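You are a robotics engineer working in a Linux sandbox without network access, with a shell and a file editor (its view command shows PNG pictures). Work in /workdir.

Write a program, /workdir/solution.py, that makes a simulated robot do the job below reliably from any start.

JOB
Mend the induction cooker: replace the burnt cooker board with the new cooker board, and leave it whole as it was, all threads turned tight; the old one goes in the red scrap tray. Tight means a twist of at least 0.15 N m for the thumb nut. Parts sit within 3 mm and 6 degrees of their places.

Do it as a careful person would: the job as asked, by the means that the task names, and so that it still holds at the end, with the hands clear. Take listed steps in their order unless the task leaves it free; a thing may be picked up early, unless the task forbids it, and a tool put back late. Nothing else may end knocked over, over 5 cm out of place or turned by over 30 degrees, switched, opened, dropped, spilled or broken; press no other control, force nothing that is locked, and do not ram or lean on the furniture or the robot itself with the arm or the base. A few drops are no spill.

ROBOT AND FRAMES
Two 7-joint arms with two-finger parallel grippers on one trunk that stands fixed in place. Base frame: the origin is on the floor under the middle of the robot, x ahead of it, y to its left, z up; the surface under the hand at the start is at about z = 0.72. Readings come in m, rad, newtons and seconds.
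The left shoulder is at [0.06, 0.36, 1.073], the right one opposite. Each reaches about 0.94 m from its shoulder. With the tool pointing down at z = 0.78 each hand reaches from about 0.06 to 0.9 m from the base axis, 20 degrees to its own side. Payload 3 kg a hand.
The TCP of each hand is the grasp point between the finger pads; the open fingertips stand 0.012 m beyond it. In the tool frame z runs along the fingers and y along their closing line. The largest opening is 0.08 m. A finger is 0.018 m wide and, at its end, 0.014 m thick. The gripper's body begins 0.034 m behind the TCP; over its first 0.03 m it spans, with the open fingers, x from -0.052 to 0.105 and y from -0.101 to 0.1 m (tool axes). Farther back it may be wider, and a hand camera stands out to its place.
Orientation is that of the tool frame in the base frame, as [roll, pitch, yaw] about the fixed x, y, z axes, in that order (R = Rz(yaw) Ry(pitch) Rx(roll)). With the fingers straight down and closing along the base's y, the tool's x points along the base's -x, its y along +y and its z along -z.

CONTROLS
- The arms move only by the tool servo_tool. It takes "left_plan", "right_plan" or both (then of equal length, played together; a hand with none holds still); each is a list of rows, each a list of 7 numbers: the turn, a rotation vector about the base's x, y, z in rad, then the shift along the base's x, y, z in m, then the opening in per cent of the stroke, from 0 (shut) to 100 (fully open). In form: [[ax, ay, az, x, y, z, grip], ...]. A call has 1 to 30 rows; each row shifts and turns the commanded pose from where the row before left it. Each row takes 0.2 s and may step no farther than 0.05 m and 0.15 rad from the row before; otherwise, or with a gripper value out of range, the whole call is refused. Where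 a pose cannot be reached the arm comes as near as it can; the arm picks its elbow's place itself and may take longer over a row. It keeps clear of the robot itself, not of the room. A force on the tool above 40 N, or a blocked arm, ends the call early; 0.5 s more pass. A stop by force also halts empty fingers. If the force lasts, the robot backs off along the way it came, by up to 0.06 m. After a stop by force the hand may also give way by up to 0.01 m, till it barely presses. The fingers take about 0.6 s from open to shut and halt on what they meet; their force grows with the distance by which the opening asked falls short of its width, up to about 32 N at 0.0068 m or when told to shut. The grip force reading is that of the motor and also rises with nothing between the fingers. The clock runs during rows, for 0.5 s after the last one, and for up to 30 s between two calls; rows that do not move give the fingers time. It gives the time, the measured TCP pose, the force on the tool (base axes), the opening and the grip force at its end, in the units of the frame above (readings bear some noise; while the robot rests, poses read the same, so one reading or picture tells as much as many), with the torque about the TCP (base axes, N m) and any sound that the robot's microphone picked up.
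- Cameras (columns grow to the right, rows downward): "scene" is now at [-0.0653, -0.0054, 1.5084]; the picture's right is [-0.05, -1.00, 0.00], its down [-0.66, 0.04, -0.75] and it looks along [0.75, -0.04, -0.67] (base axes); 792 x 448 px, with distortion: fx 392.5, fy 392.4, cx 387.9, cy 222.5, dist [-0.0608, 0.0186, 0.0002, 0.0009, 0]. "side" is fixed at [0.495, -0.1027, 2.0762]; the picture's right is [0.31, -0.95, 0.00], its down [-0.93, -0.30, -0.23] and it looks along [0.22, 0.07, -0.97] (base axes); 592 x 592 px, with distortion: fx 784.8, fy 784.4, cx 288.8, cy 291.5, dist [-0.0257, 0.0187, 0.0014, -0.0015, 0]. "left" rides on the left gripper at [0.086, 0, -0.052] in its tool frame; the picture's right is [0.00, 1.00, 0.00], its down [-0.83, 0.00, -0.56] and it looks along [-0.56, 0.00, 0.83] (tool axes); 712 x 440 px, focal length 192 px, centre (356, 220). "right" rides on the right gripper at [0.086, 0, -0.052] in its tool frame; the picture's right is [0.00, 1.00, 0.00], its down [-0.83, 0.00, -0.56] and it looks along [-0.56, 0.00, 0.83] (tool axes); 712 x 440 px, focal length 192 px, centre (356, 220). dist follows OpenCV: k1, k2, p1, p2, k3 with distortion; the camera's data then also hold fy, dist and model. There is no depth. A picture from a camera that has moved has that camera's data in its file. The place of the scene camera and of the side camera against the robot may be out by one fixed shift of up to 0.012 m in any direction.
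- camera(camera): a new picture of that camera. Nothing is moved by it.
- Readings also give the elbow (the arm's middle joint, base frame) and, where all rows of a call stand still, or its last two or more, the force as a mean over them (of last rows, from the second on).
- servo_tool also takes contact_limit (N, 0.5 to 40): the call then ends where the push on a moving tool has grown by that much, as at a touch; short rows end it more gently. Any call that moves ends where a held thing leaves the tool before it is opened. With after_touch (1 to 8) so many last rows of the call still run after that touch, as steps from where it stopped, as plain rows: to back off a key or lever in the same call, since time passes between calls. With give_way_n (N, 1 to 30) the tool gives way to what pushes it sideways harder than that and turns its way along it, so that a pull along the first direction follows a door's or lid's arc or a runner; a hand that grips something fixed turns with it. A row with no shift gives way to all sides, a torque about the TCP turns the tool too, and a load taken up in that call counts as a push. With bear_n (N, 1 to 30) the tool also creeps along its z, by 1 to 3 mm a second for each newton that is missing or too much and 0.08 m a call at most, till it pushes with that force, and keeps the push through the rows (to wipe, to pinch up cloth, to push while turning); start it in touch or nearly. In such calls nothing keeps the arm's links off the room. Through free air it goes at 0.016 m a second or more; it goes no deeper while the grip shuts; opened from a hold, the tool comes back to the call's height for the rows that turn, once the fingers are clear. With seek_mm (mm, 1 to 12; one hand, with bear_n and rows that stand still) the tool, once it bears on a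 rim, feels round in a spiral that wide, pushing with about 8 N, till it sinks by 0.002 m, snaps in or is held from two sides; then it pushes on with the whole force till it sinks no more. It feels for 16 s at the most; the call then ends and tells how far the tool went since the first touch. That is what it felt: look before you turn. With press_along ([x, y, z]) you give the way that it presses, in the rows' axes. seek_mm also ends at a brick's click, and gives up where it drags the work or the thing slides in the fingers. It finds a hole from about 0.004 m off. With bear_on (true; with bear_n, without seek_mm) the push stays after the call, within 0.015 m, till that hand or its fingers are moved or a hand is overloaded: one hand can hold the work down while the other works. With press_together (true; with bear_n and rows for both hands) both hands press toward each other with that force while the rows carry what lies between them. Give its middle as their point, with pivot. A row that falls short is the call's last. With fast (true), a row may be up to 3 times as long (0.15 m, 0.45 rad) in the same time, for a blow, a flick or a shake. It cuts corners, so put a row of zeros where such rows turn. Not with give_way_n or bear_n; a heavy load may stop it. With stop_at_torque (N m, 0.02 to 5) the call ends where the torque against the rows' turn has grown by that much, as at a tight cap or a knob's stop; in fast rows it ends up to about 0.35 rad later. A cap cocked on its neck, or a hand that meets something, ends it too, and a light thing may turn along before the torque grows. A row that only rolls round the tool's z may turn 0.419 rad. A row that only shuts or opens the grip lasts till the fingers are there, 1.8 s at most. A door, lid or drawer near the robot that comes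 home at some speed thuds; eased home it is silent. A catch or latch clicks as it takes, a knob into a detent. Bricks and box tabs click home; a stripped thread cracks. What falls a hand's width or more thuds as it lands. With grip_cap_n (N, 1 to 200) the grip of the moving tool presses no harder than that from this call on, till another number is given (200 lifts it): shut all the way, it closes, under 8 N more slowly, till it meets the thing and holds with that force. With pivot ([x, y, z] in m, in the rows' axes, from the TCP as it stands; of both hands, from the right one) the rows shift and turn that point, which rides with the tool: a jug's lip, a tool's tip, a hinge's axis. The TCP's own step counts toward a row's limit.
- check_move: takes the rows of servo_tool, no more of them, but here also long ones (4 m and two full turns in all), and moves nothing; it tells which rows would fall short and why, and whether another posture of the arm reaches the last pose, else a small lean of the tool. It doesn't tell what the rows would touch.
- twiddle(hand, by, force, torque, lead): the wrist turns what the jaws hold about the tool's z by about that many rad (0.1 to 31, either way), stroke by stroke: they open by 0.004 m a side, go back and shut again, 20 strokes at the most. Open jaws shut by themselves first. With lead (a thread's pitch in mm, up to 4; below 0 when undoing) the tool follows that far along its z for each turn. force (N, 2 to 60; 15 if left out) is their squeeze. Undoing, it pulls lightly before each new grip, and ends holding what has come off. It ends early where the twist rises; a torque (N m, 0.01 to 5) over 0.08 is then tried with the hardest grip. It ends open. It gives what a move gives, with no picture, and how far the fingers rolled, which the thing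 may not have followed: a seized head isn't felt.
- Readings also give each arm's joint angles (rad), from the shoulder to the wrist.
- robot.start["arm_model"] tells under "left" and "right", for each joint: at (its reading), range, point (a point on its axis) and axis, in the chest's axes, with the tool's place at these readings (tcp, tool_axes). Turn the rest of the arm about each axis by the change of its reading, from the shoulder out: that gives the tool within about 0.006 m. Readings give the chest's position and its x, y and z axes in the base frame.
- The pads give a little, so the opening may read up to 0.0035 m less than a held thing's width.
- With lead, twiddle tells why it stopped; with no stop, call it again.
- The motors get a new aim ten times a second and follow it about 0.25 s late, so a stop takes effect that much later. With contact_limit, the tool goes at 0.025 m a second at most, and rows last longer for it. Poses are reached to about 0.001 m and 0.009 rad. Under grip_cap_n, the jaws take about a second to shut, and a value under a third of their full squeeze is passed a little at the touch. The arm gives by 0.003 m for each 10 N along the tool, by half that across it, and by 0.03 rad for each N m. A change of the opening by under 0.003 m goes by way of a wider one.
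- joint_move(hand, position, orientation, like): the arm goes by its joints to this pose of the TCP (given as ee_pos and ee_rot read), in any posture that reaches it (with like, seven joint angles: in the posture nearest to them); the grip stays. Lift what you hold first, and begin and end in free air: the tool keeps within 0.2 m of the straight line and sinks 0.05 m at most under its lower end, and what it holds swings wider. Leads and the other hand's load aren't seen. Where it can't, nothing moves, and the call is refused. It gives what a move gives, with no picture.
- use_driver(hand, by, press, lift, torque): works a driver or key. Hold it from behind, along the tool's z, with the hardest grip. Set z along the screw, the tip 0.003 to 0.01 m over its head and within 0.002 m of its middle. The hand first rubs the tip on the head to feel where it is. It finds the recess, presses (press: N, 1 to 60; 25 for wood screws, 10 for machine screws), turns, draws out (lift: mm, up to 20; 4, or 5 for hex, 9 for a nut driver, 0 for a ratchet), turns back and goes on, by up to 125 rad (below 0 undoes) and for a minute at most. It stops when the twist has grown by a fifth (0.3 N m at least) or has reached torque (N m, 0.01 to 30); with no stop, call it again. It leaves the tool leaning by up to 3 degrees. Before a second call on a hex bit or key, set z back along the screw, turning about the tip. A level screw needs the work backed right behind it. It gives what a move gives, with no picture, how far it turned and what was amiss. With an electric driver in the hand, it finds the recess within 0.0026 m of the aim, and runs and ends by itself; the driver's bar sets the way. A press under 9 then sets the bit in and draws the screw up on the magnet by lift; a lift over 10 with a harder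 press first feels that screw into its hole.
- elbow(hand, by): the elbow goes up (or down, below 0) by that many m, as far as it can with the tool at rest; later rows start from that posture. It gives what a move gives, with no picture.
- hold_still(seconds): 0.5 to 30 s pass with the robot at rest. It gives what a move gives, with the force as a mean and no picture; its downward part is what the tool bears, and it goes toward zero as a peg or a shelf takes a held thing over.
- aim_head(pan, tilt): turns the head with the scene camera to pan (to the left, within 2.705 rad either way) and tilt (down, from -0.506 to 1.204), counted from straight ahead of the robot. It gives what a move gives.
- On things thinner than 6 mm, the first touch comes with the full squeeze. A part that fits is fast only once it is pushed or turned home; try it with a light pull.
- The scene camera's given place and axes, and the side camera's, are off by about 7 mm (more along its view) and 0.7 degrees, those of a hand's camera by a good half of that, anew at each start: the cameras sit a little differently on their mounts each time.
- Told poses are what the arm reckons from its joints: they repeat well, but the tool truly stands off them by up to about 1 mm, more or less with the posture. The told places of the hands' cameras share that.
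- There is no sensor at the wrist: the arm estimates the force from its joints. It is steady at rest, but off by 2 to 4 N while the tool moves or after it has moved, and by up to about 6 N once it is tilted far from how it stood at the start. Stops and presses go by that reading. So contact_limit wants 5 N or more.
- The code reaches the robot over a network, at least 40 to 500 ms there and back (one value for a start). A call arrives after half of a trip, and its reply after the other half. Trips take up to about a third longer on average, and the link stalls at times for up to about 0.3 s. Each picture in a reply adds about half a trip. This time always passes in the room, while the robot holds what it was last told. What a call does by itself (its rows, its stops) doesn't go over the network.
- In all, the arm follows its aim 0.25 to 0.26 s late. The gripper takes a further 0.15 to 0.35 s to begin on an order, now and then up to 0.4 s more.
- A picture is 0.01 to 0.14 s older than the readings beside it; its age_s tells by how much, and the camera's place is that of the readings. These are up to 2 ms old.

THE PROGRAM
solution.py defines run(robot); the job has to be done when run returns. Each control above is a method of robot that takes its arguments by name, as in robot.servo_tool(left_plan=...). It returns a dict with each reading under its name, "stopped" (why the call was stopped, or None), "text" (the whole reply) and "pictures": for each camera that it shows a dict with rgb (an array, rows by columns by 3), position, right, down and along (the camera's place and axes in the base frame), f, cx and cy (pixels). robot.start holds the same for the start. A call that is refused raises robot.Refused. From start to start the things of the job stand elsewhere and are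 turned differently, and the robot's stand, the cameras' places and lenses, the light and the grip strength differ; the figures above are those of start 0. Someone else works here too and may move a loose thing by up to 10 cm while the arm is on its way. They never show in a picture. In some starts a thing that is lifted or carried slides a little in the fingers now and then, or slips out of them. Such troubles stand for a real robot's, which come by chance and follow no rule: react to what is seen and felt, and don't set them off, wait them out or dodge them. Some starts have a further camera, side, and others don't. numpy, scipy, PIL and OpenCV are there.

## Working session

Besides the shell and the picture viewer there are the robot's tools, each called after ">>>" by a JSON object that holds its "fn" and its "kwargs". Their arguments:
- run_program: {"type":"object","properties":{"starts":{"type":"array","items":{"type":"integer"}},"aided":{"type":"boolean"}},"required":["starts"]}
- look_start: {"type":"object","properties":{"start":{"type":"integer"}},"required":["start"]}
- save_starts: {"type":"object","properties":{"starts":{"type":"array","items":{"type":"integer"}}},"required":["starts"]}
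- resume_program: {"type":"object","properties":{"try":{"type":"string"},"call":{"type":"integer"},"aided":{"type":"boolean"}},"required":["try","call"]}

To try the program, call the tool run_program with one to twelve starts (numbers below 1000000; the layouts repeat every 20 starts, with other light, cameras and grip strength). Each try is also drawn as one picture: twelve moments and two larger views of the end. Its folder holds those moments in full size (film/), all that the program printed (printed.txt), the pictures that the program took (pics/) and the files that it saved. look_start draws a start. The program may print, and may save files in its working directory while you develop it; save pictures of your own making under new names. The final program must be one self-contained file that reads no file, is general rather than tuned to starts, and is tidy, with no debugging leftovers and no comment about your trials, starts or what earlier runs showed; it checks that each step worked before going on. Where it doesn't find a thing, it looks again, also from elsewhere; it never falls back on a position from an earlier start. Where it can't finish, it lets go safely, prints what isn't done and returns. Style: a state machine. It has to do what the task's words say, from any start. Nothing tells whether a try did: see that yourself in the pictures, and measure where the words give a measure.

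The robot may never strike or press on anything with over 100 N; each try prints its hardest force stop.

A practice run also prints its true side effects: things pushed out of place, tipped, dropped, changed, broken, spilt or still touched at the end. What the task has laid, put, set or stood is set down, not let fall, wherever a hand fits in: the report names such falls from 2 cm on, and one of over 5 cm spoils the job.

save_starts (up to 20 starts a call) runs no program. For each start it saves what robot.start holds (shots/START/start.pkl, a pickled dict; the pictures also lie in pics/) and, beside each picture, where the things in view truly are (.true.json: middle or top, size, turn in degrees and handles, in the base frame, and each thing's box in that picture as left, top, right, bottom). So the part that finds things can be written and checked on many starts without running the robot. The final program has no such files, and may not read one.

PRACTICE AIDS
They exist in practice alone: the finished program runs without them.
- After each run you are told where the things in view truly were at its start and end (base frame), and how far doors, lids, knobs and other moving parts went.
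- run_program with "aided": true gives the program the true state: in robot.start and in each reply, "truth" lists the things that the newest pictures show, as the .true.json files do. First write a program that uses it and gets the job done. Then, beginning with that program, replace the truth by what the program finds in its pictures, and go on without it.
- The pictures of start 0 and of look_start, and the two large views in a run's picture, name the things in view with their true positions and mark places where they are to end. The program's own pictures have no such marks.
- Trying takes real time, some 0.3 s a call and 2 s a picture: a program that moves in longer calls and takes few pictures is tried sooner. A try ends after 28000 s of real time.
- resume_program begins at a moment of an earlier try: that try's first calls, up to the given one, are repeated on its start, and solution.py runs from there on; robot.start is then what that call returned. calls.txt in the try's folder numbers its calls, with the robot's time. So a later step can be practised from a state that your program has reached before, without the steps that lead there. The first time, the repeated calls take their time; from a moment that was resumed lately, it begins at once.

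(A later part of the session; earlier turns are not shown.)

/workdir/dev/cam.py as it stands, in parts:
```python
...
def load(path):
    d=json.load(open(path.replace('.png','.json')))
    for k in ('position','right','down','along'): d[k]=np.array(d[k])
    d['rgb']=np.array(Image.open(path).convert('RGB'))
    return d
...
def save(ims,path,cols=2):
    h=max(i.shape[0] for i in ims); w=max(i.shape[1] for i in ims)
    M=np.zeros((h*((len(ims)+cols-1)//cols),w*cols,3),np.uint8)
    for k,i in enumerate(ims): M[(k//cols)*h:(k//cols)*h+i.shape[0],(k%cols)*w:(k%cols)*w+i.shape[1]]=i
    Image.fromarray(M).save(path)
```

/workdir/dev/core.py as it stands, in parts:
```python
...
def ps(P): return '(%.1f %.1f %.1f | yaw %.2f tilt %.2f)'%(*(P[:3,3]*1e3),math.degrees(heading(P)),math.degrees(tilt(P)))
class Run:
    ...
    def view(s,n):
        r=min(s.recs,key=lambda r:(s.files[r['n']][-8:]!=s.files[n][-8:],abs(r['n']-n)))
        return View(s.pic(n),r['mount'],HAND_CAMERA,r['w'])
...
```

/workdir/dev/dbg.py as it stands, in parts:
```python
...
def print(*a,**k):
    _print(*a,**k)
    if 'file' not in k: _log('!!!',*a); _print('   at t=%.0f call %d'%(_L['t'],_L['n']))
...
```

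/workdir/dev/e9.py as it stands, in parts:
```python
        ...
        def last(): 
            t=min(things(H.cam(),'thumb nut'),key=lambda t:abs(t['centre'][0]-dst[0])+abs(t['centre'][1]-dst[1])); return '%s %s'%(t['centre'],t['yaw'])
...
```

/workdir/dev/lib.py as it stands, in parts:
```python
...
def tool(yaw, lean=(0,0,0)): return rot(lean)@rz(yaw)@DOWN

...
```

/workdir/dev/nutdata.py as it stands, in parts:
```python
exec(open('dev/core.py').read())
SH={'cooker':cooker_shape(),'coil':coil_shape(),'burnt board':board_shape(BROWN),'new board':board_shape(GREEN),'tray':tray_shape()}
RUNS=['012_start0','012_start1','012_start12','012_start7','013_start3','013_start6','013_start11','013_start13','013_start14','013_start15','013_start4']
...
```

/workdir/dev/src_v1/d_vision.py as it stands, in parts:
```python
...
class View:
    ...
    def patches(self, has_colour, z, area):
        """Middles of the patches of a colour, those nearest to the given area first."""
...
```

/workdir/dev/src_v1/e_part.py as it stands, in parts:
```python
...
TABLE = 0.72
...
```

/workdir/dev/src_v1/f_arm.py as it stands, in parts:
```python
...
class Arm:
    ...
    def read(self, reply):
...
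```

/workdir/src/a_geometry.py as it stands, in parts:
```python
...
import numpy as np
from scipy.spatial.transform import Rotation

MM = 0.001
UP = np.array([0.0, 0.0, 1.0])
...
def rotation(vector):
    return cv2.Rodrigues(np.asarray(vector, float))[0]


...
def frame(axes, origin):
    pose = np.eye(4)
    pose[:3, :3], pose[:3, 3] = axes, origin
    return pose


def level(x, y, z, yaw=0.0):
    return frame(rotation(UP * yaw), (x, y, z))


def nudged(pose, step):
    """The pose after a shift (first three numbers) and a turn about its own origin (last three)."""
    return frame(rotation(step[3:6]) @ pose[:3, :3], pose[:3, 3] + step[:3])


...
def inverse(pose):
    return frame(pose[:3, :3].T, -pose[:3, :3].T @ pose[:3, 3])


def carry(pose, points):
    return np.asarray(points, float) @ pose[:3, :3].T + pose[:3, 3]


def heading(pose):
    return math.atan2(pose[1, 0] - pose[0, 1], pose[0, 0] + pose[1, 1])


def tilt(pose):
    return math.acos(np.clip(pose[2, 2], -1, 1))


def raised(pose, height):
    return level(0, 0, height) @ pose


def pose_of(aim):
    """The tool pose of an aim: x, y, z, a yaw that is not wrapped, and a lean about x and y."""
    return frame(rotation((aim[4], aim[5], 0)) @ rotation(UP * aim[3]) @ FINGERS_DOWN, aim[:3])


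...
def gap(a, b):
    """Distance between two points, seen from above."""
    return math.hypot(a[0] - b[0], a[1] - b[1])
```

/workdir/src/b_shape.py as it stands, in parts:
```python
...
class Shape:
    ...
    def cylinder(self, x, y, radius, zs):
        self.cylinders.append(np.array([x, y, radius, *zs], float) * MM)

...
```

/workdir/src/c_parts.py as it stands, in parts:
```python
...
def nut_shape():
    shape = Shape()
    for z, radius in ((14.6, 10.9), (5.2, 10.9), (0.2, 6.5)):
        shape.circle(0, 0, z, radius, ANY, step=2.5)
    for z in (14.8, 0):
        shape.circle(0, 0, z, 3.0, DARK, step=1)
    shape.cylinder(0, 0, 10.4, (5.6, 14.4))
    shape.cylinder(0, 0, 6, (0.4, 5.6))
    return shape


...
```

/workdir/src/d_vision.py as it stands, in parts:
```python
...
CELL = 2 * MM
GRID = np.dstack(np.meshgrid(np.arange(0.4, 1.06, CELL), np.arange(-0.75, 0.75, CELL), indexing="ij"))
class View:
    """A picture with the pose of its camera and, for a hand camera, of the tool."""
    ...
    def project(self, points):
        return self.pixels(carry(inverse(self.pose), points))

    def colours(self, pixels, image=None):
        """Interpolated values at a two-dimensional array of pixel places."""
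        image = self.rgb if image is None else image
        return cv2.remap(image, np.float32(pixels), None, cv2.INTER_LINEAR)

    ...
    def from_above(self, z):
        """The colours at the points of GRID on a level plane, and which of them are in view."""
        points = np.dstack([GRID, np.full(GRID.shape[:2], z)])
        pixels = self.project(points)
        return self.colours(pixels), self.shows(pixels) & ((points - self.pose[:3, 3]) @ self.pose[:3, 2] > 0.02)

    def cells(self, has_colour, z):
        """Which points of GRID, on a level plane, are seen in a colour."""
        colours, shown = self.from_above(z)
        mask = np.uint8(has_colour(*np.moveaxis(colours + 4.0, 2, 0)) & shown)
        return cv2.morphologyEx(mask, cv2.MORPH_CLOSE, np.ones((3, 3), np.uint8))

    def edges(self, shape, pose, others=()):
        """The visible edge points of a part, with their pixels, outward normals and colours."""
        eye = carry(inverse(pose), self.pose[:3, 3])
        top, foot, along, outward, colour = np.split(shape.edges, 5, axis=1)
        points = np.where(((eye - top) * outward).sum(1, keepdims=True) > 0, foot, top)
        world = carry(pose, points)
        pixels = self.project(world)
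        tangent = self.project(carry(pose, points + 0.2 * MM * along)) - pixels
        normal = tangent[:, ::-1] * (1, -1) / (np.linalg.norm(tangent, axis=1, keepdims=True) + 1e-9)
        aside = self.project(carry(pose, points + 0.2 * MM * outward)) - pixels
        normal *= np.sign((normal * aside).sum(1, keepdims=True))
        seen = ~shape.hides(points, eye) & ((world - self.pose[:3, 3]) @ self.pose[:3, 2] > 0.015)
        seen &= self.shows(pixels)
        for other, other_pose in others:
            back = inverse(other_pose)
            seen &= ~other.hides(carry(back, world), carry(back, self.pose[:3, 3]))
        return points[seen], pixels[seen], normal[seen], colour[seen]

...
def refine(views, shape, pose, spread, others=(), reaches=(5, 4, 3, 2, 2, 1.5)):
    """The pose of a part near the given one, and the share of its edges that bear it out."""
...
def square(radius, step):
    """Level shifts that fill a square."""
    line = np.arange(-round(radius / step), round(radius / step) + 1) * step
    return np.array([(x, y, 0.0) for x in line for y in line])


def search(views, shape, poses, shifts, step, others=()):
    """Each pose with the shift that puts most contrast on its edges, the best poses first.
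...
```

```bash
cd /workdir; python - <<'E'
s=open('src/c_parts.py').read()
s=s.replace("for z, radius in ((14.6, 10.9), (5.2, 10.9), (0.2, 6.5)):","for z, radius in ((14.9, 11.3), (5.6, 11.3), (0.2, 7.3)):").replace("for z in (14.8, 0):","for z in (15, 0):")
s=s.replace("shape.cylinder(0, 0, 10.4, (5.6, 14.4))\n    shape.cylinder(0, 0, 6, (0.4, 5.6))","shape.cylinder(0, 0, 10.8, (6, 14.6))\n    shape.cylinder(0, 0, 6.8, (0.4, 6))")
open('src/c_parts.py','w').write(s)
E
cat >> dev/nutdata.py <<'E'
def cached():
    D={}
    for k,d in pickle.load(open('/tmp/nd.pkl','rb')).items():
        D[k]=[]
        for a,b,vd,P,o in d:
            v=View.__new__(View); v.__dict__=vd; D[k].append((a,b,v,P,[(SH[n],p) for n,p in o]))
    return D
E
cat > dev/t.py <<'E'
exec(open('dev/nutdata.py').read())
D=cached(); sh=nut_shape()
def st(x): x=np.array(x); return 'mean %s sd %s min %s max %s'%(x.mean(0).round(2),x.std(0).round(2),x.min(0).round(2),x.max(0).round(2))
o=[]
for name,n,v,P,oth in D['stud']:
    Q,s=refine([v],sh,P,(.1*MM,.1*MM,5*MM,0,0,0),oth); o.append([(Q[2,3]-P[2,3])*1e3,s])
print('stud z,share',st(o))
o=[]
for name,n,v,P,oth in D['table']:
    Q,s=refine([v],sh,P,(10*MM,10*MM,0,0,0,0),oth); Q2,s2=refine([v],sh,Q,(10*MM,10*MM,10*MM,0,0,0),oth); o.append([s,s2,(Q2[2,3]-TABLE)*1e3])
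print('table share, free share, free z',st(o))
o=[]
for name,n,v,P,oth in D['hand']:
    G=level(*(v.tool[:3,3]-UP*16.5*MM))
    f=[refine([v],sh,raised(G,-dz),(.3*MM,.3*MM,4*MM,0,0,0),oth) for dz in (0,.003,.006)]
    Q,s=max(f,key=lambda f:f[1]); Q2,s2=refine([v],sh,Q,(10*MM,10*MM,10*MM,0,0,0),oth)
    a=(inverse(v.tool)@Q)[:3,3]*1e3; b=(inverse(v.tool)@Q2)[:3,3]*1e3; c=(inverse(v.tool)@P)[:3,3]*1e3
    print(name,n,a.round(1),'%.2f'%s,b.round(1),'%.2f'%s2,c.round(1),[round(x[1],2) for x in f])
E
python dev/t.py
```

```text
stud z,share mean [0.03 0.81] sd [0.11 0.04] min [-0.36  0.71] max [0.38 0.9 ]
table share, free share, free z mean [0.9  0.9  0.13] sd [0.04 0.04 1.33] min [ 0.79  0.81 -1.75] max [0.98 0.97 4.3 ]
012_start0 72 [-0.   0.2 16.3] 0.88 [-0.   0.3 16.3] 0.88 [-0.5  0.3 16.7] [np.float64(0.88), np.float64(0.88), np.float64(0.14)]
012_start0 74 [ 0.   0.3 16.3] 0.82 [-1.7  0.4 17.4] 0.86 [-0.4  0.3 16.7] [np.float64(0.82), np.float64(0.82), np.float64(0.07)]
012_start0 128 [-0.1  0.2 16.7] 0.81 [ 0.6  0.3 16.3] 0.80 [-0.5  0.3 17. ] [np.float64(0.81), np.float64(0.81), np.float64(0.08)]
012_start0 130 [-0.2  0.2 19.7] 0.86 [-1.8  0.3 20.8] 0.89 [-2.4  0.3 21.3] [np.float64(0.86), np.float64(0.84), np.float64(0.84)]
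012_start0 196 [-0.   0.2 17.1] 0.92 [-0.8  0.4 17.5] 0.96 [ 1.   0.3 16.5] [np.float64(0.92), np.float64(0.92), np.float64(0.19)]
012_start0 198 [-0.   0.2 17.2] 0.94 [-0.5  0.4 17.4] 0.96 [-0.4  0.3 17.4] [np.float64(0.94), np.float64(0.94), np.float64(0.11)]
012_start1 72 [-0.  -0.1 16.8] 0.80 [ 0.4 -0.2 16.5] 0.80 [ 0.2 -0.2 16.8] [np.float64(0.8), np.float64(0.8), np.float64(0.19)]
012_start1 130 [-0.   0.  16.3] 0.85 [-1.3 -0.2 17.1] 0.87 [-0.4 -0.2 16.7] [np.float64(0.85), np.float64(0.85), np.float64(0.17)]
012_start1 299 [-0.   0.  17.2] 0.92 [-0.2  0.  17.3] 0.92 [-1.  -0.  17.9] [np.float64(0.92), np.float64(0.9), np.float64(0.06)]
012_start1 306 [-0.  -0.1 17.1] 0.86 [ 0.6 -0.1 16.7] 0.90 [-0.1  0.1 17.3] [np.float64(0.85), np.float64(0.86), np.float64(0.19)]
012_start1 365 [ 0.  -0.  16.2] 0.86 [-0.1 -0.1 16.3] 0.86 [ 0.4 -0.1 16.1] [np.float64(0.86), np.float64(0.86), np.float64(0.22)]
012_start1 417 [ 0.1 -0.1 17. ] 0.85 [ 0.9 -0.1 16.5] 0.86 [-0.1 -0.1 17.2] [np.float64(0.85), np.float64(0.85), np.float64(0.12)]
012_start12 72 [-0.1  0.1 16. ] 0.87 [ 0.5  0.2 15.7] 0.86 [-0.   0.2 16.1] [np.float64(0.87), np.float64(0.18), np.float64(0.2)]
012_start12 126 [-0.   0.1 16.4] 0.96 [ 0.2  0.2 16.3] 0.98 [ 0.9  0.3 16. ] [np.float64(0.96), np.float64(0.94), np.float64(0.22)]
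012_start12 194 [-0.   0.2 16.8] 0.88 [-0.7  0.4 17.2] 0.90 [-0.5  0.3 17.2] [np.float64(0.88), np.float64(0.88), np.float64(0.17)]
012_start12 304 [ 0.   0.2 16.8] 0.88 [-0.2  0.4 17. ] 0.88 [-0.7  0.4 17.3] [np.float64(0.88), np.float64(0.88), np.float64(0.12)]
012_start12 309 [ 0.   0.2 16.7] 0.90 [ 0.5  0.5 16.4] 0.88 [ 0.8  0.4 16.3] [np.float64(0.9), np.float64(0.88), np.float64(0.19)]
012_start12 397 [-0.   0.1 15.5] 0.89 [-0.7  0.1 15.9] 0.88 [-0.9  0.1 16.1] [np.float64(0.89), np.float64(0.1), np.float64(0.26)]
012_start7 73 [ 0.   0.2 15.7] 0.84 [ 0.   0.3 15.7] 0.82 [-0.2  0.2 15.8] [np.float64(0.84), np.float64(0.06), np.float64(0.18)]
012_start7 131 [-0.2  0.2 16.4] 0.76 [-0.5  0.3 16.6] 0.82 [-1.2  0.2 17.1] [np.float64(0.76), np.float64(0.74), np.float64(0.07)]
012_start7 361 [-0.   0.1 15.5] 0.84 [-0.6  0.1 15.9] 0.86 [-2.2 -0.  16.9] [np.float64(0.84), np.float64(0.07), np.float64(0.23)]
012_start7 413 [-0.   0.1 15.6] 0.85 [ 0.3  0.1 15.4] 0.85 [-0.9  0.1 16.2] [np.float64(0.85), np.float64(0.84), np.float64(0.22)]
012_start7 420 [-0.1  0.2 15.6] 0.83 [ 1.7  0.4 14.5] 0.87 [ 3.9  0.4 13.1] [np.float64(0.83), np.float64(0.79), np.float64(0.32)]
012_start7 477 [-0.   0.1 15.5] 0.90 [ 0.1  0.1 15.4] 0.90 [-0.8  0.1 16.1] [np.float64(0.9), np.float64(0.9), np.float64(0.21)]
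013_start3 72 [-0.  -0.1 15.7] 0.84 [ 0.5 -0.1 15.4] 0.78 [ 0.5 -0.  15.5] [np.float64(0.84), np.float64(0.15), np.float64(0.27)]
013_start3 132 [-0.1  0.1 16.6] 0.85 [-0.5  0.2 16.8] 0.83 [-0.   0.1 16.6] [np.float64(0.85), np.float64(0.85), np.float64(0.22)]
013_start3 200 [-0.1  0.1 17.2] 0.90 [-0.1  0.2 17.2] 0.88 [ 0.3  0.2 17. ] [np.float64(0.88), np.float64(0.9), np.float64(0.19)]
013_start3 328 [-0.   0.1 15.9] 0.89 [ 0.1  0.2 15.8] 0.89 [-1.5  0.3 17. ] [np.float64(0.89), np.float64(0.89), np.float64(0.09)]
013_start3 333 [ 0.   0.1 15.9] 0.90 [ 0.7  0.2 15.4] 0.94 [ 0.9  0.2 15.3] [np.float64(0.9), np.float64(0.9), np.float64(0.17)]
013_start3 402 [-0.   0.  15.8] 0.85 [-0.8  0.  16.2] 0.90 [-0.8 -0.  16.2] [np.float64(0.85), np.float64(0.06), np.float64(0.21)]
013_start6 72 [-0.1  0.1 16.5] 0.94 [-0.9  0.1 16.9] 0.95 [-0.9  0.1 17. ] [np.float64(0.94), np.float64(0.94), np.float64(0.16)]
013_start6 130 [ 0.1 -0.  17. ] 0.94 [-0.4  0.  17.3] 0.93 [ 1.   0.1 16.5] [np.float64(0.94), np.float64(0.94), np.float64(0.17)]
013_start6 303 [ 0.1  0.  16.4] 0.92 [-0.9  0.1 17. ] 0.92 [-1.9  0.1 17.7] [np.float64(0.92), np.float64(0.92), np.float64(0.13)]
013_start6 310 [-0.  -0.1 16.5] 0.92 [-0.5 -0.1 16.8] 0.92 [-1.1  0.  17.2] [np.float64(0.92), np.float64(0.92), np.float64(0.14)]
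013_start6 383 [ 0.   0.1 15.8] 0.85 [-0.1  0.1 15.8] 0.85 [-0.4  0.2 16.1] [np.float64(0.85), np.float64(0.08), np.float64(0.15)]
013_start6 390 [ 0.1  0.1 16. ] 0.91 [ 1.6  0.2 15.1] 0.93 [ 1.7  0.2 15.2] [np.float64(0.91), np.float64(0.91), np.float64(0.34)]
013_start11 72 [ 0.1  0.1 16.8] 0.81 [ 0.5  0.1 16.6] 0.80 [ 0.3  0.2 16.7] [np.float64(0.81), np.float64(0.8), np.float64(0.16)]
013_start11 128 [ 0.1  0.1 16.8] 0.92 [-0.3  0.1 16.9] 0.92 [ 0.2  0.1 16.7] [np.float64(0.9), np.float64(0.92), np.float64(0.15)]
013_start11 196 [-0.1  0.  16.7] 0.88 [-0.7  0.  17.1] 0.94 [-1.  -0.  17.4] [np.float64(0.88), np.float64(0.88), np.float64(0.19)]
013_start11 310 [-0.  -0.  15.7] 0.88 [-0.9 -0.1 16.3] 0.88 [-1.4 -0.1 16.7] [np.float64(0.88), np.float64(0.88), np.float64(0.37)]
013_start11 315 [-0.   0.  19.7] 0.94 [ 0.6  0.  19.2] 0.92 [ 0.5 -0.1 19.4] [np.float64(0.92), np.float64(0.94), np.float64(0.94)]
013_start11 386 [-0.   0.1 16.5] 0.90 [ 0.1  0.2 16.5] 0.88 [ 0.9  0.2 16.1] [np.float64(0.9), np.float64(0.9), np.float64(0.28)]
013_start13 72 [-0.1  0.1 16.5] 0.87 [-1.1  0.1 17.1] 0.85 [-0.8  0.1 17. ] [np.float64(0.87), np.float64(0.87), np.float64(0.18)]
013_start13 130 [-0.   0.2 16.3] 0.88 [-1.1  0.3 17. ] 0.90 [-1.4  0.3 17.2] [np.float64(0.88), np.float64(0.86), np.float64(0.14)]
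013_start13 326 [ 0.   0.1 15.8] 0.87 [ 1.1  0.2 15. ] 0.89 [-0.9  0.2 16.3] [np.float64(0.85), np.float64(0.87), np.float64(0.08)]
013_start13 333 [ 0.  -0.  15.7] 0.90 [ 0.3  0.  15.5] 0.86 [-3.8  0.1 18.3] [np.float64(0.88), np.float64(0.9), np.float64(0.11)]
013_start13 358 [ 0.  -0.  16.7] 0.55 [ 1.8  0.2 15.6] 0.61 [-0.3  0.3 17. ] [np.float64(0.55), np.float64(0.53), np.float64(0.14)]
013_start13 386 [-0.1 -0.  17.2] 0.65 [ 2.1  0.1 15.9] 0.75 [ 1.6  0.3 16.1] [np.float64(0.63), np.float64(0.65), np.float64(0.1)]
013_start14 72 [ 0.   0.  15.7] 0.90 [ 0.2  0.1 15.7] 0.86 [-0.3  0.  16. ] [np.float64(0.9), np.float64(0.18), np.float64(0.15)]
013_start14 130 [-0.1 -0.1 16.9] 0.93 [-1.  -0.  17.4] 0.90 [-1.1 -0.  17.5] [np.float64(0.93), np.float64(0.93), np.float64(0.15)]
013_start14 365 [ 0.   0.  15.9] 0.89 [ 0.6  0.1 15.6] 0.93 [-0.4  0.1 16.3] [np.float64(0.89), np.float64(0.89), np.float64(0.06)]
013_start14 372 [ 0.  0. 16.] 0.90 [ 1.3  0.1 15.2] 0.94 [ 0.6  0.1 15.7] [np.float64(0.9), np.float64(0.88), np.float64(0.13)]
013_start14 443 [ 0.1  0.  15.4] 0.76 [ 0.5  0.1 15.1] 0.76 [-0.3  0.1 15.7] [np.float64(0.76), np.float64(0.2), np.float64(0.21)]
013_start14 450 [ 0.1  0.1 15.4] 0.92 [ 0.8  0.1 15. ] 0.88 [ 0.7  0.1 15.1] [np.float64(0.92), np.float64(0.16), np.float64(0.31)]
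013_start15 72 [-0.1  0.3 16.8] 0.87 [-1.   0.4 17.3] 0.90 [ 0.2  0.5 16.7] [np.float64(0.85), np.float64(0.87), np.float64(0.11)]
013_start15 130 [ 0.1  0.4 16.3] 0.80 [-0.6  0.5 16.7] 0.90 [-1.8  0.5 17.5] [np.float64(0.8), np.float64(0.8), np.float64(0.14)]
013_start15 348 [-0.1  0.1 15.5] 0.88 [-0.6  0.1 15.9] 0.88 [-1.7  0.1 16.7] [np.float64(0.88), np.float64(0.88), np.float64(0.22)]
013_start15 355 [-0.1  0.1 15.4] 0.94 [-0.5  0.1 15.7] 0.95 [ 0.2  0.1 15.4] [np.float64(0.94), np.float64(0.92), np.float64(0.16)]
013_start15 361 [-0.1  0.1 15.5] 0.90 [-0.4  0.2 15.6] 0.90 [-0.1  0.1 15.6] [np.float64(0.88), np.float64(0.9), np.float64(0.21)]
013_start15 435 [ 0.   0.2 16. ] 0.98 [ 0.5  0.4 15.7] 0.98 [ 1.   0.5 15.5] [np.float64(0.98), np.float64(0.98), np.float64(0.25)]
```

```bash
cd /workdir; cat > dev/t.py <<'E'
exec(open('dev/nutdata.py').read())
def is_brass(r,g,b): return (r > 0.95 * g) & (r < 1.55 * g) & (g > 1.4 * b)
rows=[]
for name,ns in (('013_start4',(95,105,139,148)),('013_start13',(9,11,13,28)),('012_start0',(9,11,13,28))):
    R=Run(name); ims=[]; ms=[]
    for n in ns:
        n=min(R.files,key=lambda k:abs(k-n)); v=R.view(n); c,s=v.from_above(TABLE+.02); m=v.cells(is_brass,TABLE+.02)
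        c=np.uint8(np.clip(c*1.3,0,255))*s[...,None]; cr=(slice(50,260),slice(280,470))
        ims.append(c[cr]); ms.append(np.dstack([m[cr]*255]*3))
    rows.append(np.hstack([x for p in zip(ims,ms) for x in p]))
im=np.vstack(rows); Image.fromarray(im).resize((int(im.shape[1]*1.25),int(im.shape[0]*1.25))).save('dev/a.png')
E
python dev/t.py
```

```text
(no output)
```

View /workdir/dev/a.png

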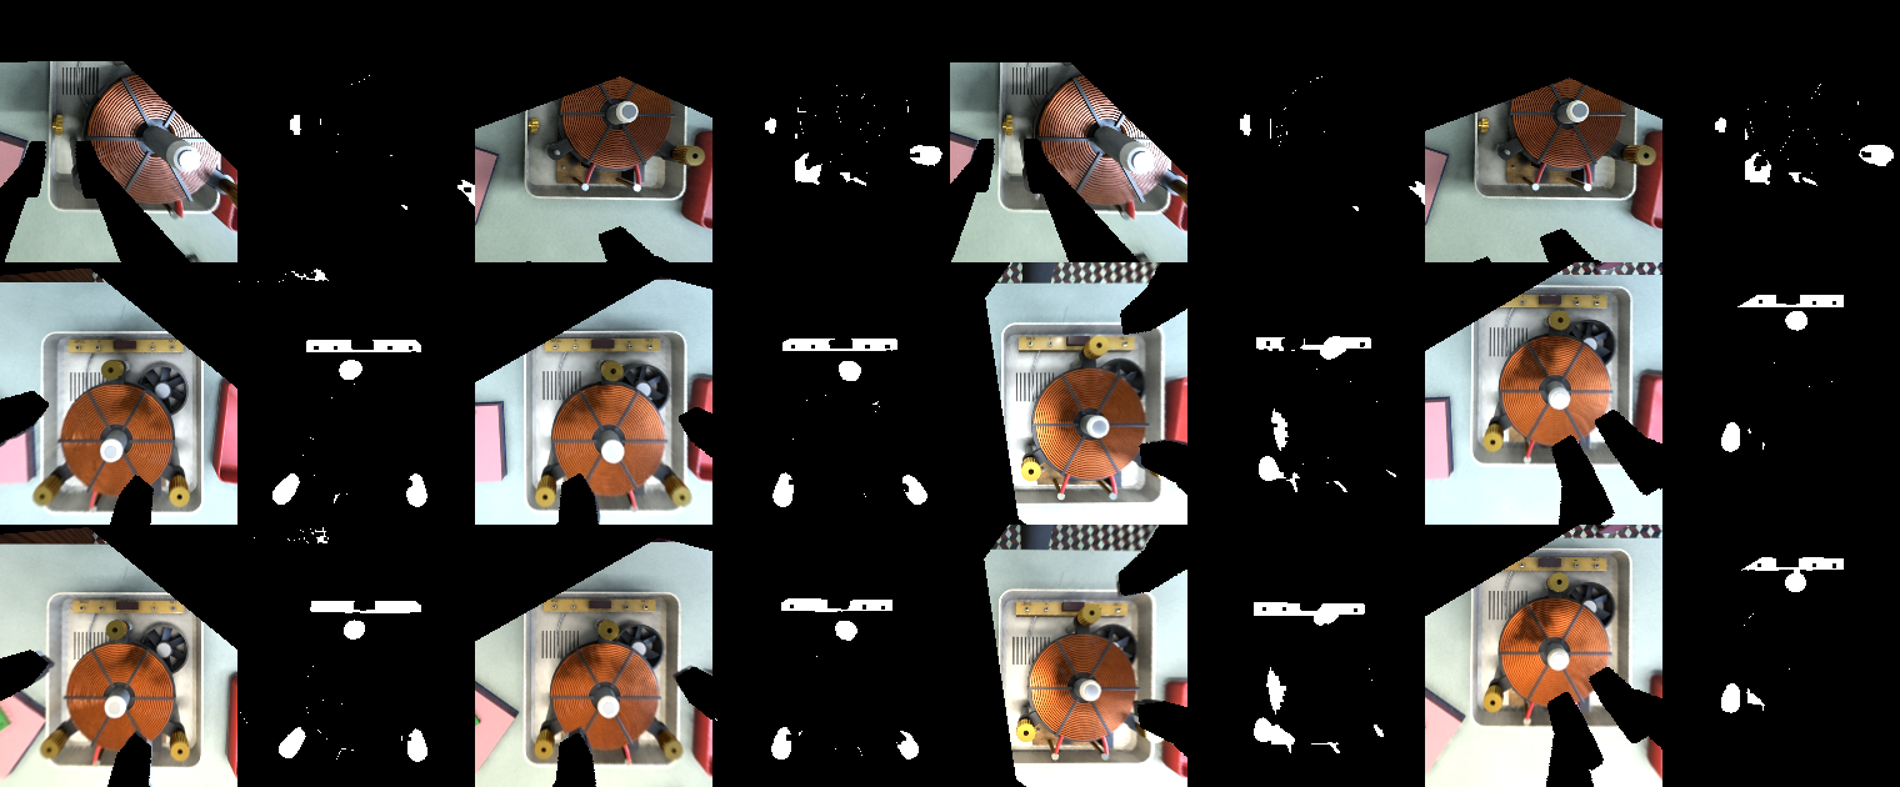

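```bash
cd /workdir; grep -n "def patches" -A16 dev/src_v1/d_vision.py; cat > src/e_part.py <<'E'


# ------------------------------------------------------------------- parts

TABLE = 0.72
LIKELY, SURE = 0.5, 0.72  # shares of a part's visible edges that are found
ANY_WAY = (10 * MM, 10 * MM, 10 * MM, 0.1, 0.1, 0.1)  # how far a pose may be off
ON_TABLE = (10 * MM, 10 * MM, 0.5 * MM, 0.002, 0.002, 0.1)
ALONG_AXIS = (0.2 * MM, 0.2 * MM, 5 * MM, 0, 0, 0)


def is_copper(r, g, b):
    return (r > 1.5 * g) & (g > 1.15 * b)


def is_green(r, g, b):
    return (g > 1.25 * r) & (g > 1.25 * b)


def is_red(r, g, b):
    return (r > 1.65 * g) & (b > 0.87 * g)


def is_brown(r, g, b):
    return (r > 0.95 * g) & (r < 1.8 * g) & (g > 1.4 * b)


def is_brass(r, g, b):
    return is_brown(r, g, b) & (r < 1.55 * g)


class Status(Enum):
    LOST = "has to be looked for"
    BURIED = "cannot be got at while the coil is in"
    STRAY = "lies on the cooker, but not in its seat"
    LOOSE = "lies apart"
    MOUNTED = "is in its seat"
    TIGHT = "is screwed down"
    SCRAPPED = "lies in the tray"


class Part:
    """A thing of the job: how it looks, how it is gripped and where it was last seen."""

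    spread = ANY_WAY
    look_alikes = (math.pi,)  # turns after which it looks much the same

    def __init__(self, parts, name, shape, has_colour, seat=None):
        self.parts, self.name, self.shape, self.has_colour, self.seat = parts, name, shape, has_colour, seat
        self.status, self.pose, self.in_hand = Status.LOST, None, None
        parts.append(self)

    @property
    def place(self):
        return self.pose[:3, 3]

    @property
    def is_mounted(self):
        return self.status in (Status.MOUNTED, Status.TIGHT)

    @property
    def neighbours(self):
        return [part for part in self.parts if part is not self and part.status not in (Status.LOST, Status.BURIED)]

    @property
    def others(self):
        return [(part.shape, part.pose) for part in self.neighbours]

    def may_be(self, pose, views):
        """False where a part of the same kind is known to be."""
        return not any(type(part) is type(self) and np.linalg.norm(part.place - pose[:3, 3]) < self.radius
                       for part in self.neighbours)

    def best_fit(self, views, guesses, spread=None, best=(None, 0.0)):
        """The pose, refined from one of the guesses, with the greatest share of edges; and that share."""
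        fits = [refine(views, self.shape, guess, spread or self.spread, self.others) for guess in guesses]
        return max([best] + [fit for fit in fits if self.may_be(fit[0], views)], key=lambda fit: fit[1])

    def accept(self, fit, least=LIKELY):
        if fit[1] > least:
            self.pose = fit[0]
        return fit[1] > least

    def guesses_near(self, views, pose):
        poses = [nudged(pose, (0, 0, dz * self.spread[2], 0, 0, yaw))
                 for dz in (-0.6, 0, 0.6) for yaw in (-0.1, -0.05, 0, 0.05, 0.1)]
        return search(views, self.shape, poses, square(12 * MM, 1.5 * MM), 1.5 * MM, self.others)[:2]

    def track(self, view):
        """Takes the pose from a picture, near the last one; tells whether the part was recognised."""
        fit = self.best_fit([view], [self.pose])
        if fit[1] < SURE:
            fit = self.best_fit([view], self.guesses_near([view], self.pose), best=fit)
        return self.accept(fit)

    def track_in_hand(self, view):
        self.pose = view.tool @ self.in_hand
        return self.track(view)

    def level_poses(self, view):
        """Rough poses: around the last place, then at patches of the part's colour."""
        heights = TABLE + (np.array([5, 35]) * MM if self.spread is ANY_WAY else np.zeros(1))
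        areas = [] if self.pose is None else [((*self.place[:2], heights[0]), 0.11)]
        areas += [((x, y, z), 0.048) for z in heights for x, y in view.patches(self.has_colour, z + 12 * MM)[:4]]
        for point, radius in areas:
            poses = [level(*point, yaw) for yaw in np.radians(range(-180, 180, 8))]
            yield from search([view], self.shape, poses, square(radius, 6 * MM), 6 * MM, self.others)[:2]

    def tilted_poses(self, views, pose):
        """Rough poses for a part that has come to rest on the edge of something."""
        leans = [(x, y) for x, y, _ in square(0.6, 0.15) if math.hypot(x, y) < 0.62]
        poses = [frame(rotation((*lean, 0)), (*pose[:2, 3], TABLE)) @ level(0, 0, 0, heading(pose) + yaw)
                 for lean in leans for yaw in (-0.12, 0, 0.12)]
        shifts = np.vstack([square(24 * MM, 4 * MM) + UP * z * MM for z in range(5, 55, 8)])
        return search(views, self.shape, poses, shifts, 4 * MM, self.others)[:4]

    def find(self, views):
        """Looks for the part all over the pictures; tells whether it was recognised."""
        def improved(best, rough_poses):
            for rough in rough_poses:
                best = self.best_fit(views, self.guesses_near(views, rough), best=best)
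                if best[1] > SURE:
                    break
            return best

        best = improved((self.pose, 0.0), self.level_poses(views[-1]))
        if best[0] is None:
            return False
        if best[1] < SURE and self.spread is ANY_WAY and len(views) > 1:
            for rough in [best[0]] + [self.pose] * (self.pose is not None):
                best = improved(best, self.tilted_poses(views, rough))
        best = self.best_fit(views, [best[0] @ level(0, 0, 0, yaw) for yaw in self.look_alikes], best=best)
        return self.accept(best, LIKELY if len(views) > 1 else SURE)

    def grips(self):
        """The ways to hold it, the best first: the tool's pose in the part's frame, and the width."""
        return [(pose_of((0, 0, self.grip_height, turn, 0, 0)), self.width) for turn in self.grip_turns]

    def has_room(self, hold, opening):
        """Whether the open hand can come down to a hold without touching anything else."""
        points = np.vstack([TABLE_TOP] + [carry(pose, shape.tops) for shape, pose in self.others])
        return not hand_meets(carry(inverse(self.pose @ hold), points), opening)


class Cooker(Part):
    radius, spread = 0.18, ON_TABLE
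    look_alikes = (math.pi / 2, math.pi, -math.pi / 2)


class Tray(Part):
    radius, spread = 0.125, ON_TABLE


class Coil(Part):
    radius, width, grip_height = 0.11, 25.5 * MM, 21.5 * MM
    grip_turns = (0.0, math.pi / 2, -math.pi / 2, math.pi)
    look_alikes = np.radians(range(60, 360, 60))


class Board(Part):
    radius, width, grip_height = 0.085, 40 * MM, 20 * MM
    grip_turns = (math.pi / 2, -math.pi / 2)


class Nut(Part):
    radius, width, grip_height = 0.011, 21 * MM, 16.5 * MM
    middle = UP * 10 * MM

    @property
    def spread(self):
        lean = 0.05 if tilt(self.pose) > 0 else 0
        return 10 * MM, 10 * MM, 0.5 * MM, lean, lean, lean

    def may_be(self, pose, views):
        brass = [view.share_of(is_brass, carry(pose, self.middle + square(6 * MM, 3 * MM))) for view in views]
        return max(brass) > 0.2 and super().may_be(pose, views)

    def guesses_near(self, views, pose):
        return search(views, self.shape, [pose], square(12 * MM, MM), MM, self.others)

    def track_in_hand(self, view):
        pose = view.tool @ self.in_hand
        return self.accept(self.best_fit([view], [raised(pose, -dz * MM) for dz in (0, 3, 6)], ALONG_AXIS))

    def brass_lumps(self, views):
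        """Points that several views show in brass, the nearest to the last place first."""
        heights = TABLE + np.arange(7, 65, 6) * MM
        both = [np.float32(sum(view.cells(is_brass, z) for view in views) > 1) for z in heights]
        lumps = np.array([cv2.GaussianBlur(cells, (0, 0), 2.5) - 0.5 * cv2.GaussianBlur(cells, (0, 0), 7) for cells in both])
        peaks = np.argwhere((lumps > 0.2) & (lumps == ndimage.maximum_filter(lumps, (3, 11, 11))))
        points = [np.r_[GRID[row, column], heights[layer]] for layer, row, column in peaks]
        return sorted(points, key=lambda point: gap(point, self.place))[:16]

    def find(self, views):
        """It may lie any way up, and it is too small to be placed from one picture."""
        attitudes = [rotation(UP * yaw) @ rotation((0, angle, 0)) for angle in np.radians([0, 25, 52, 90, 125, 155, 180])
                     for yaw in np.linspace(0, math.tau, 1 + int(15 * math.sin(angle)), endpoint=False)]
        shifts = np.vstack([square(8 * MM, 2 * MM) + UP * dz * MM for dz in (-6, -3, 0, 3, 6)])
        best = None, 0.0
        for point in self.brass_lumps(views):
            poses = [frame(axes, point - axes @ self.middle) for axes in attitudes]
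            best = self.best_fit(views, search(views, self.shape, poses, shifts, 1.5 * MM, self.others)[:5], ANY_WAY, best)
            if best[1] > SURE:
                break
        if best[1] > LIKELY and tilt(best[0]) < 0.15:
            best = self.best_fit(views, [level(*best[0][:3, 3])], (*ANY_WAY[:3], 0, 0, 0))
        return self.accept(best)
E
python - <<'E'
s=open('/workdir/src/d_vision.py').read()
s=s.replace('''    def edges(self, shape, pose, others=()):''','''    def patches(self, has_colour, z):
        """The middles of the patches of a colour on a level plane, the largest first."""
        mask = cv2.morphologyEx(self.cells(has_colour, z), cv2.MORPH_CLOSE, np.ones((9, 9), np.uint8))
        _, _, sizes, middles = cv2.connectedComponentsWithStats(mask)
        areas = sizes[:, cv2.CC_STAT_AREA] * CELL ** 2
        return [GRID[0, 0] + CELL * middles[i, ::-1] for i in np.argsort(-areas) if i and areas[i] > 0.001]

    def share_of(self, has_colour, points):
        return has_colour(*(self.colours(self.project(points)[None])[0] + 4.0).T).mean()

    def edges(self, shape, pose, others=()):''')
open('/workdir/src/d_vision.py','w').write(s)
s=open('/workdir/src/a_geometry.py').read()
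s=s.replace("from scipy.spatial","from scipy import ndimage\nfrom scipy.spatial")
open('/workdir/src/a_geometry.py','w').write(s)
E
cat > dev/t.py <<'E'
exec(open('dev/nutdata.py').read())
import time
def world(R,n):
    r=min((r for r in R.recs if r['part']=='cooker' and r['ok']),key=lambda r:abs(r['n']-n)); parts=[]
    P={'cooker':Cooker(parts,'cooker',SH['cooker'],is_copper),'tray':Tray(parts,'tray',SH['tray'],is_red),'coil':Coil(parts,'coil',SH['coil'],is_copper),'burnt board':Board(parts,'burnt board',SH['burnt board'],is_brown),'new board':Board(parts,'new board',SH['new board'],is_green)}
    P['cooker'].pose=r['pose']; P['cooker'].status=Status.LOOSE; nuts=[]
    for k,p in r['others']:
        q=P[k] if k in P else Nut(parts,'nut',nut_shape(),is_brass)
        if k not in P: nuts.append(q)
        q.pose=p; q.status=Status.LOOSE
    return P,nuts
if __name__=='__main__':
  R=Run('013_start4'); P,nuts=world(R,67); nut=nuts[0]; nut.status=Status.LOST
  for ns in ((79,95),(95,105),(79,105,139),(105,148),(93,97,141)):
    nut.pose=level(.71,-.1,.78); vs=[R.view(n) for n in ns]; t=time.time(); L=nut.brass_lumps(vs); ok=nut.find(vs)
    print(ns,len(L),ok,ps(nut.pose),nut.pose[:3,2].round(2),'%.2f'%refine(vs,nut.shape,nut.pose,ANY_WAY,nut.others)[1],'%.1fs'%(time.time()-t))
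E
python dev/t.py
```

```text
60:    def patches(self, has_colour, z, area):
61-        """Middles of the patches of a colour, those nearest to the given area first."""
62-        colours, shown = self.from_above(z)
63-        mask = np.uint8(has_colour(*np.moveaxis(colours + 4.0, 2, 0)) & shown)
64-        mask = cv2.morphologyEx(mask, cv2.MORPH_CLOSE, np.ones((3, 3), np.uint8))
65-        _, _, stats, middles = cv2.connectedComponentsWithStats(mask)
66-        misfits = np.abs(np.log(stats[1:, cv2.CC_STAT_AREA] * CELL ** 2 / area))
67-        return [GRID[0, 0] + CELL * middles[1 + i, ::-1] for i in np.argsort(misfits) if misfits[i] < 1.8]
68-
69-    def edges(self, shape, pose, others=()):
70-        """The visible edge points of a part, with their pixels, outward normals and colours."""
71-        eye = carry(inverse(pose), self.pose[:3, 3])
72-        top, foot, along, outward, colour = np.split(shape.edges, 5, axis=1)
73-        points = np.where(((eye - top) * outward).sum(1, keepdims=True) > 0, foot, top)
74-        world = carry(pose, points)
75-        pixels = self.project(world)
76-        tangent = self.project(carry(pose, points + 0.2 * MM * along)) - pixels
(79, 95) 16 True (700.0 -106.4 737.2 | yaw 86.38 tilt 90.66) [ 0.06  1.   -0.01] 0.82 2.3s
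(95, 105) 9 True (698.5 -106.4 737.5 | yaw 85.81 tilt 91.32) [ 0.07  1.   -0.02] 0.68 8.8s
(79, 105, 139) 16 True (699.9 -106.6 737.7 | yaw 88.70 tilt 90.77) [ 0.02  1.   -0.01] 0.74 2.7s
(105, 148) 16 True (698.8 -106.5 737.9 | yaw 84.71 tilt 92.17) [ 0.09  1.   -0.04] 0.56 16.0s
(93, 97, 141) 16 True (699.0 -106.8 737.9 | yaw 85.81 tilt 90.41) [ 0.07  1.   -0.01] 0.77 2.8s
```

```bash
cd /workdir; sed -n '/^def world/,/return P,nuts/p' dev/t.py >> dev/nutdata.py; cat > dev/t.py <<'E'
exec(open('dev/nutdata.py').read())
import time
acc=Part.accept
def accept(s,fit,least=LIKELY): s.last=fit; return acc(s,fit,least)
Part.accept=accept
for name in RUNS[int(sys.argv[1])::2]:
    R=Run(name); P,nuts=world(R,15); vs=[R.view(n) for n in (10,12,14) if n in R.files]
    if len(vs)<3: vs=[R.view(n) for n in sorted(R.files) if 6<n<16][1:4]
    M=[r for r in R.recs if not np.allclose(r['mount'],np.eye(4),atol=1e-6)][0]['mount']
    for v in vs: v.pose=v.told@M
    out=[]
    for k in (2,3):
        g=Nut(nuts[0].parts,'nut',nut_shape(),is_brass); g.pose=P['cooker'].pose; t=time.time(); ok=g.find(vs[:k]); nuts[0].parts.remove(g)
        out.append('ghost %.2f %s %.0fs'%(g.last[1],(carry(inverse(P['cooker'].pose),g.last[0][:3,3])*1e3).round() if g.last[0] is not None else '',time.time()-t))
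    for nut in nuts:
        p=nut.pose; nut.status=Status.LOST; nut.pose=level(.03,-.03,0)@p; ok=nut.find(vs)
        out.append('%.2f e%.1f t%.0f'%(nut.last[1],np.linalg.norm(nut.place-p[:3,3])*1e3,math.degrees(tilt(nut.pose)))); nut.pose=p; nut.status=Status.LOOSE
    print(name,' | '.join(out),flush=True)
E
export OMP_NUM_THREADS=1; python dev/t.py 0 > /tmp/o0 & python dev/t.py 1 > /tmp/o1; wait; cat /tmp/o0 /tmp/o1
```

```text
012_start0 ghost 0.52 [-112.   92.    4.] 9s | ghost 0.69 [-129.   93.    1.] 20s | 0.83 e4.3 t0 | 0.80 e3.8 t0 | 0.84 e4.0 t0
012_start12 ghost 0.52 [-110.  -68.   -2.] 7s | ghost 0.61 [-109.   13.    5.] 17s | 0.77 e3.5 t0 | 0.85 e2.1 t0 | 0.84 e3.2 t0
013_start3 ghost 0.65 [ 73. 104.  32.] 9s | ghost 0.59 [-119.   89.   -1.] 14s | 0.78 e5.7 t0 | 0.81 e6.0 t0 | 0.93 e6.5 t0
013_start11 ghost 0.72 [-120.   -9.   10.] 7s | ghost 0.57 [-121.   88.   -1.] 11s | 0.87 e6.5 t0 | 0.85 e6.4 t0 | 0.82 e6.7 t0
013_start14 ghost 0.72 [75. 85. 42.] 3s | ghost 0.81 [-130.   94.   -1.] 12s | 0.82 e1.5 t0 | 0.85 e2.3 t0 | 0.87 e1.6 t0
013_start4 ghost 0.61 [ 70. -82.  44.] 8s | ghost 0.67 [-123.   86.   -1.] 15s | 0.77 e5.2 t0 | 0.84 e5.4 t0 | 0.87 e5.8 t0
012_start1 ghost 0.65 [76. 86. 42.] 12s | ghost 0.70 [-117.   84.    1.] 18s | 0.79 e2.5 t0 | 0.84 e2.1 t0 | 0.91 e2.0 t0
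012_start7 ghost 0.64 [-82.   4.  44.] 9s | ghost 0.54 [62. 89. 53.] 20s | 0.68 e6.9 t0 | 0.83 e6.5 t0 | 0.82 e6.9 t0
013_start6 ghost 0.70 [64. 93. 39.] 8s | ghost 0.65 [-122.  -53.    5.] 11s | 0.85 e3.8 t0 | 0.86 e3.9 t0 | 0.88 e3.9 t0
013_start13 ghost 0.45 [78. 88. 26.] 7s | ghost 0.65 [-130.   93.   -1.] 13s | 0.84 e5.0 t0 | 0.84 e4.2 t0 | 0.85 e4.2 t0
013_start15 ghost 0.66 [-82.   5.  45.] 9s | ghost 0.63 [-106.   -4.   -2.] 12s | 0.75 e7.9 t0 | 0.83 e7.2 t0 | 0.75 e8.1 t0
```

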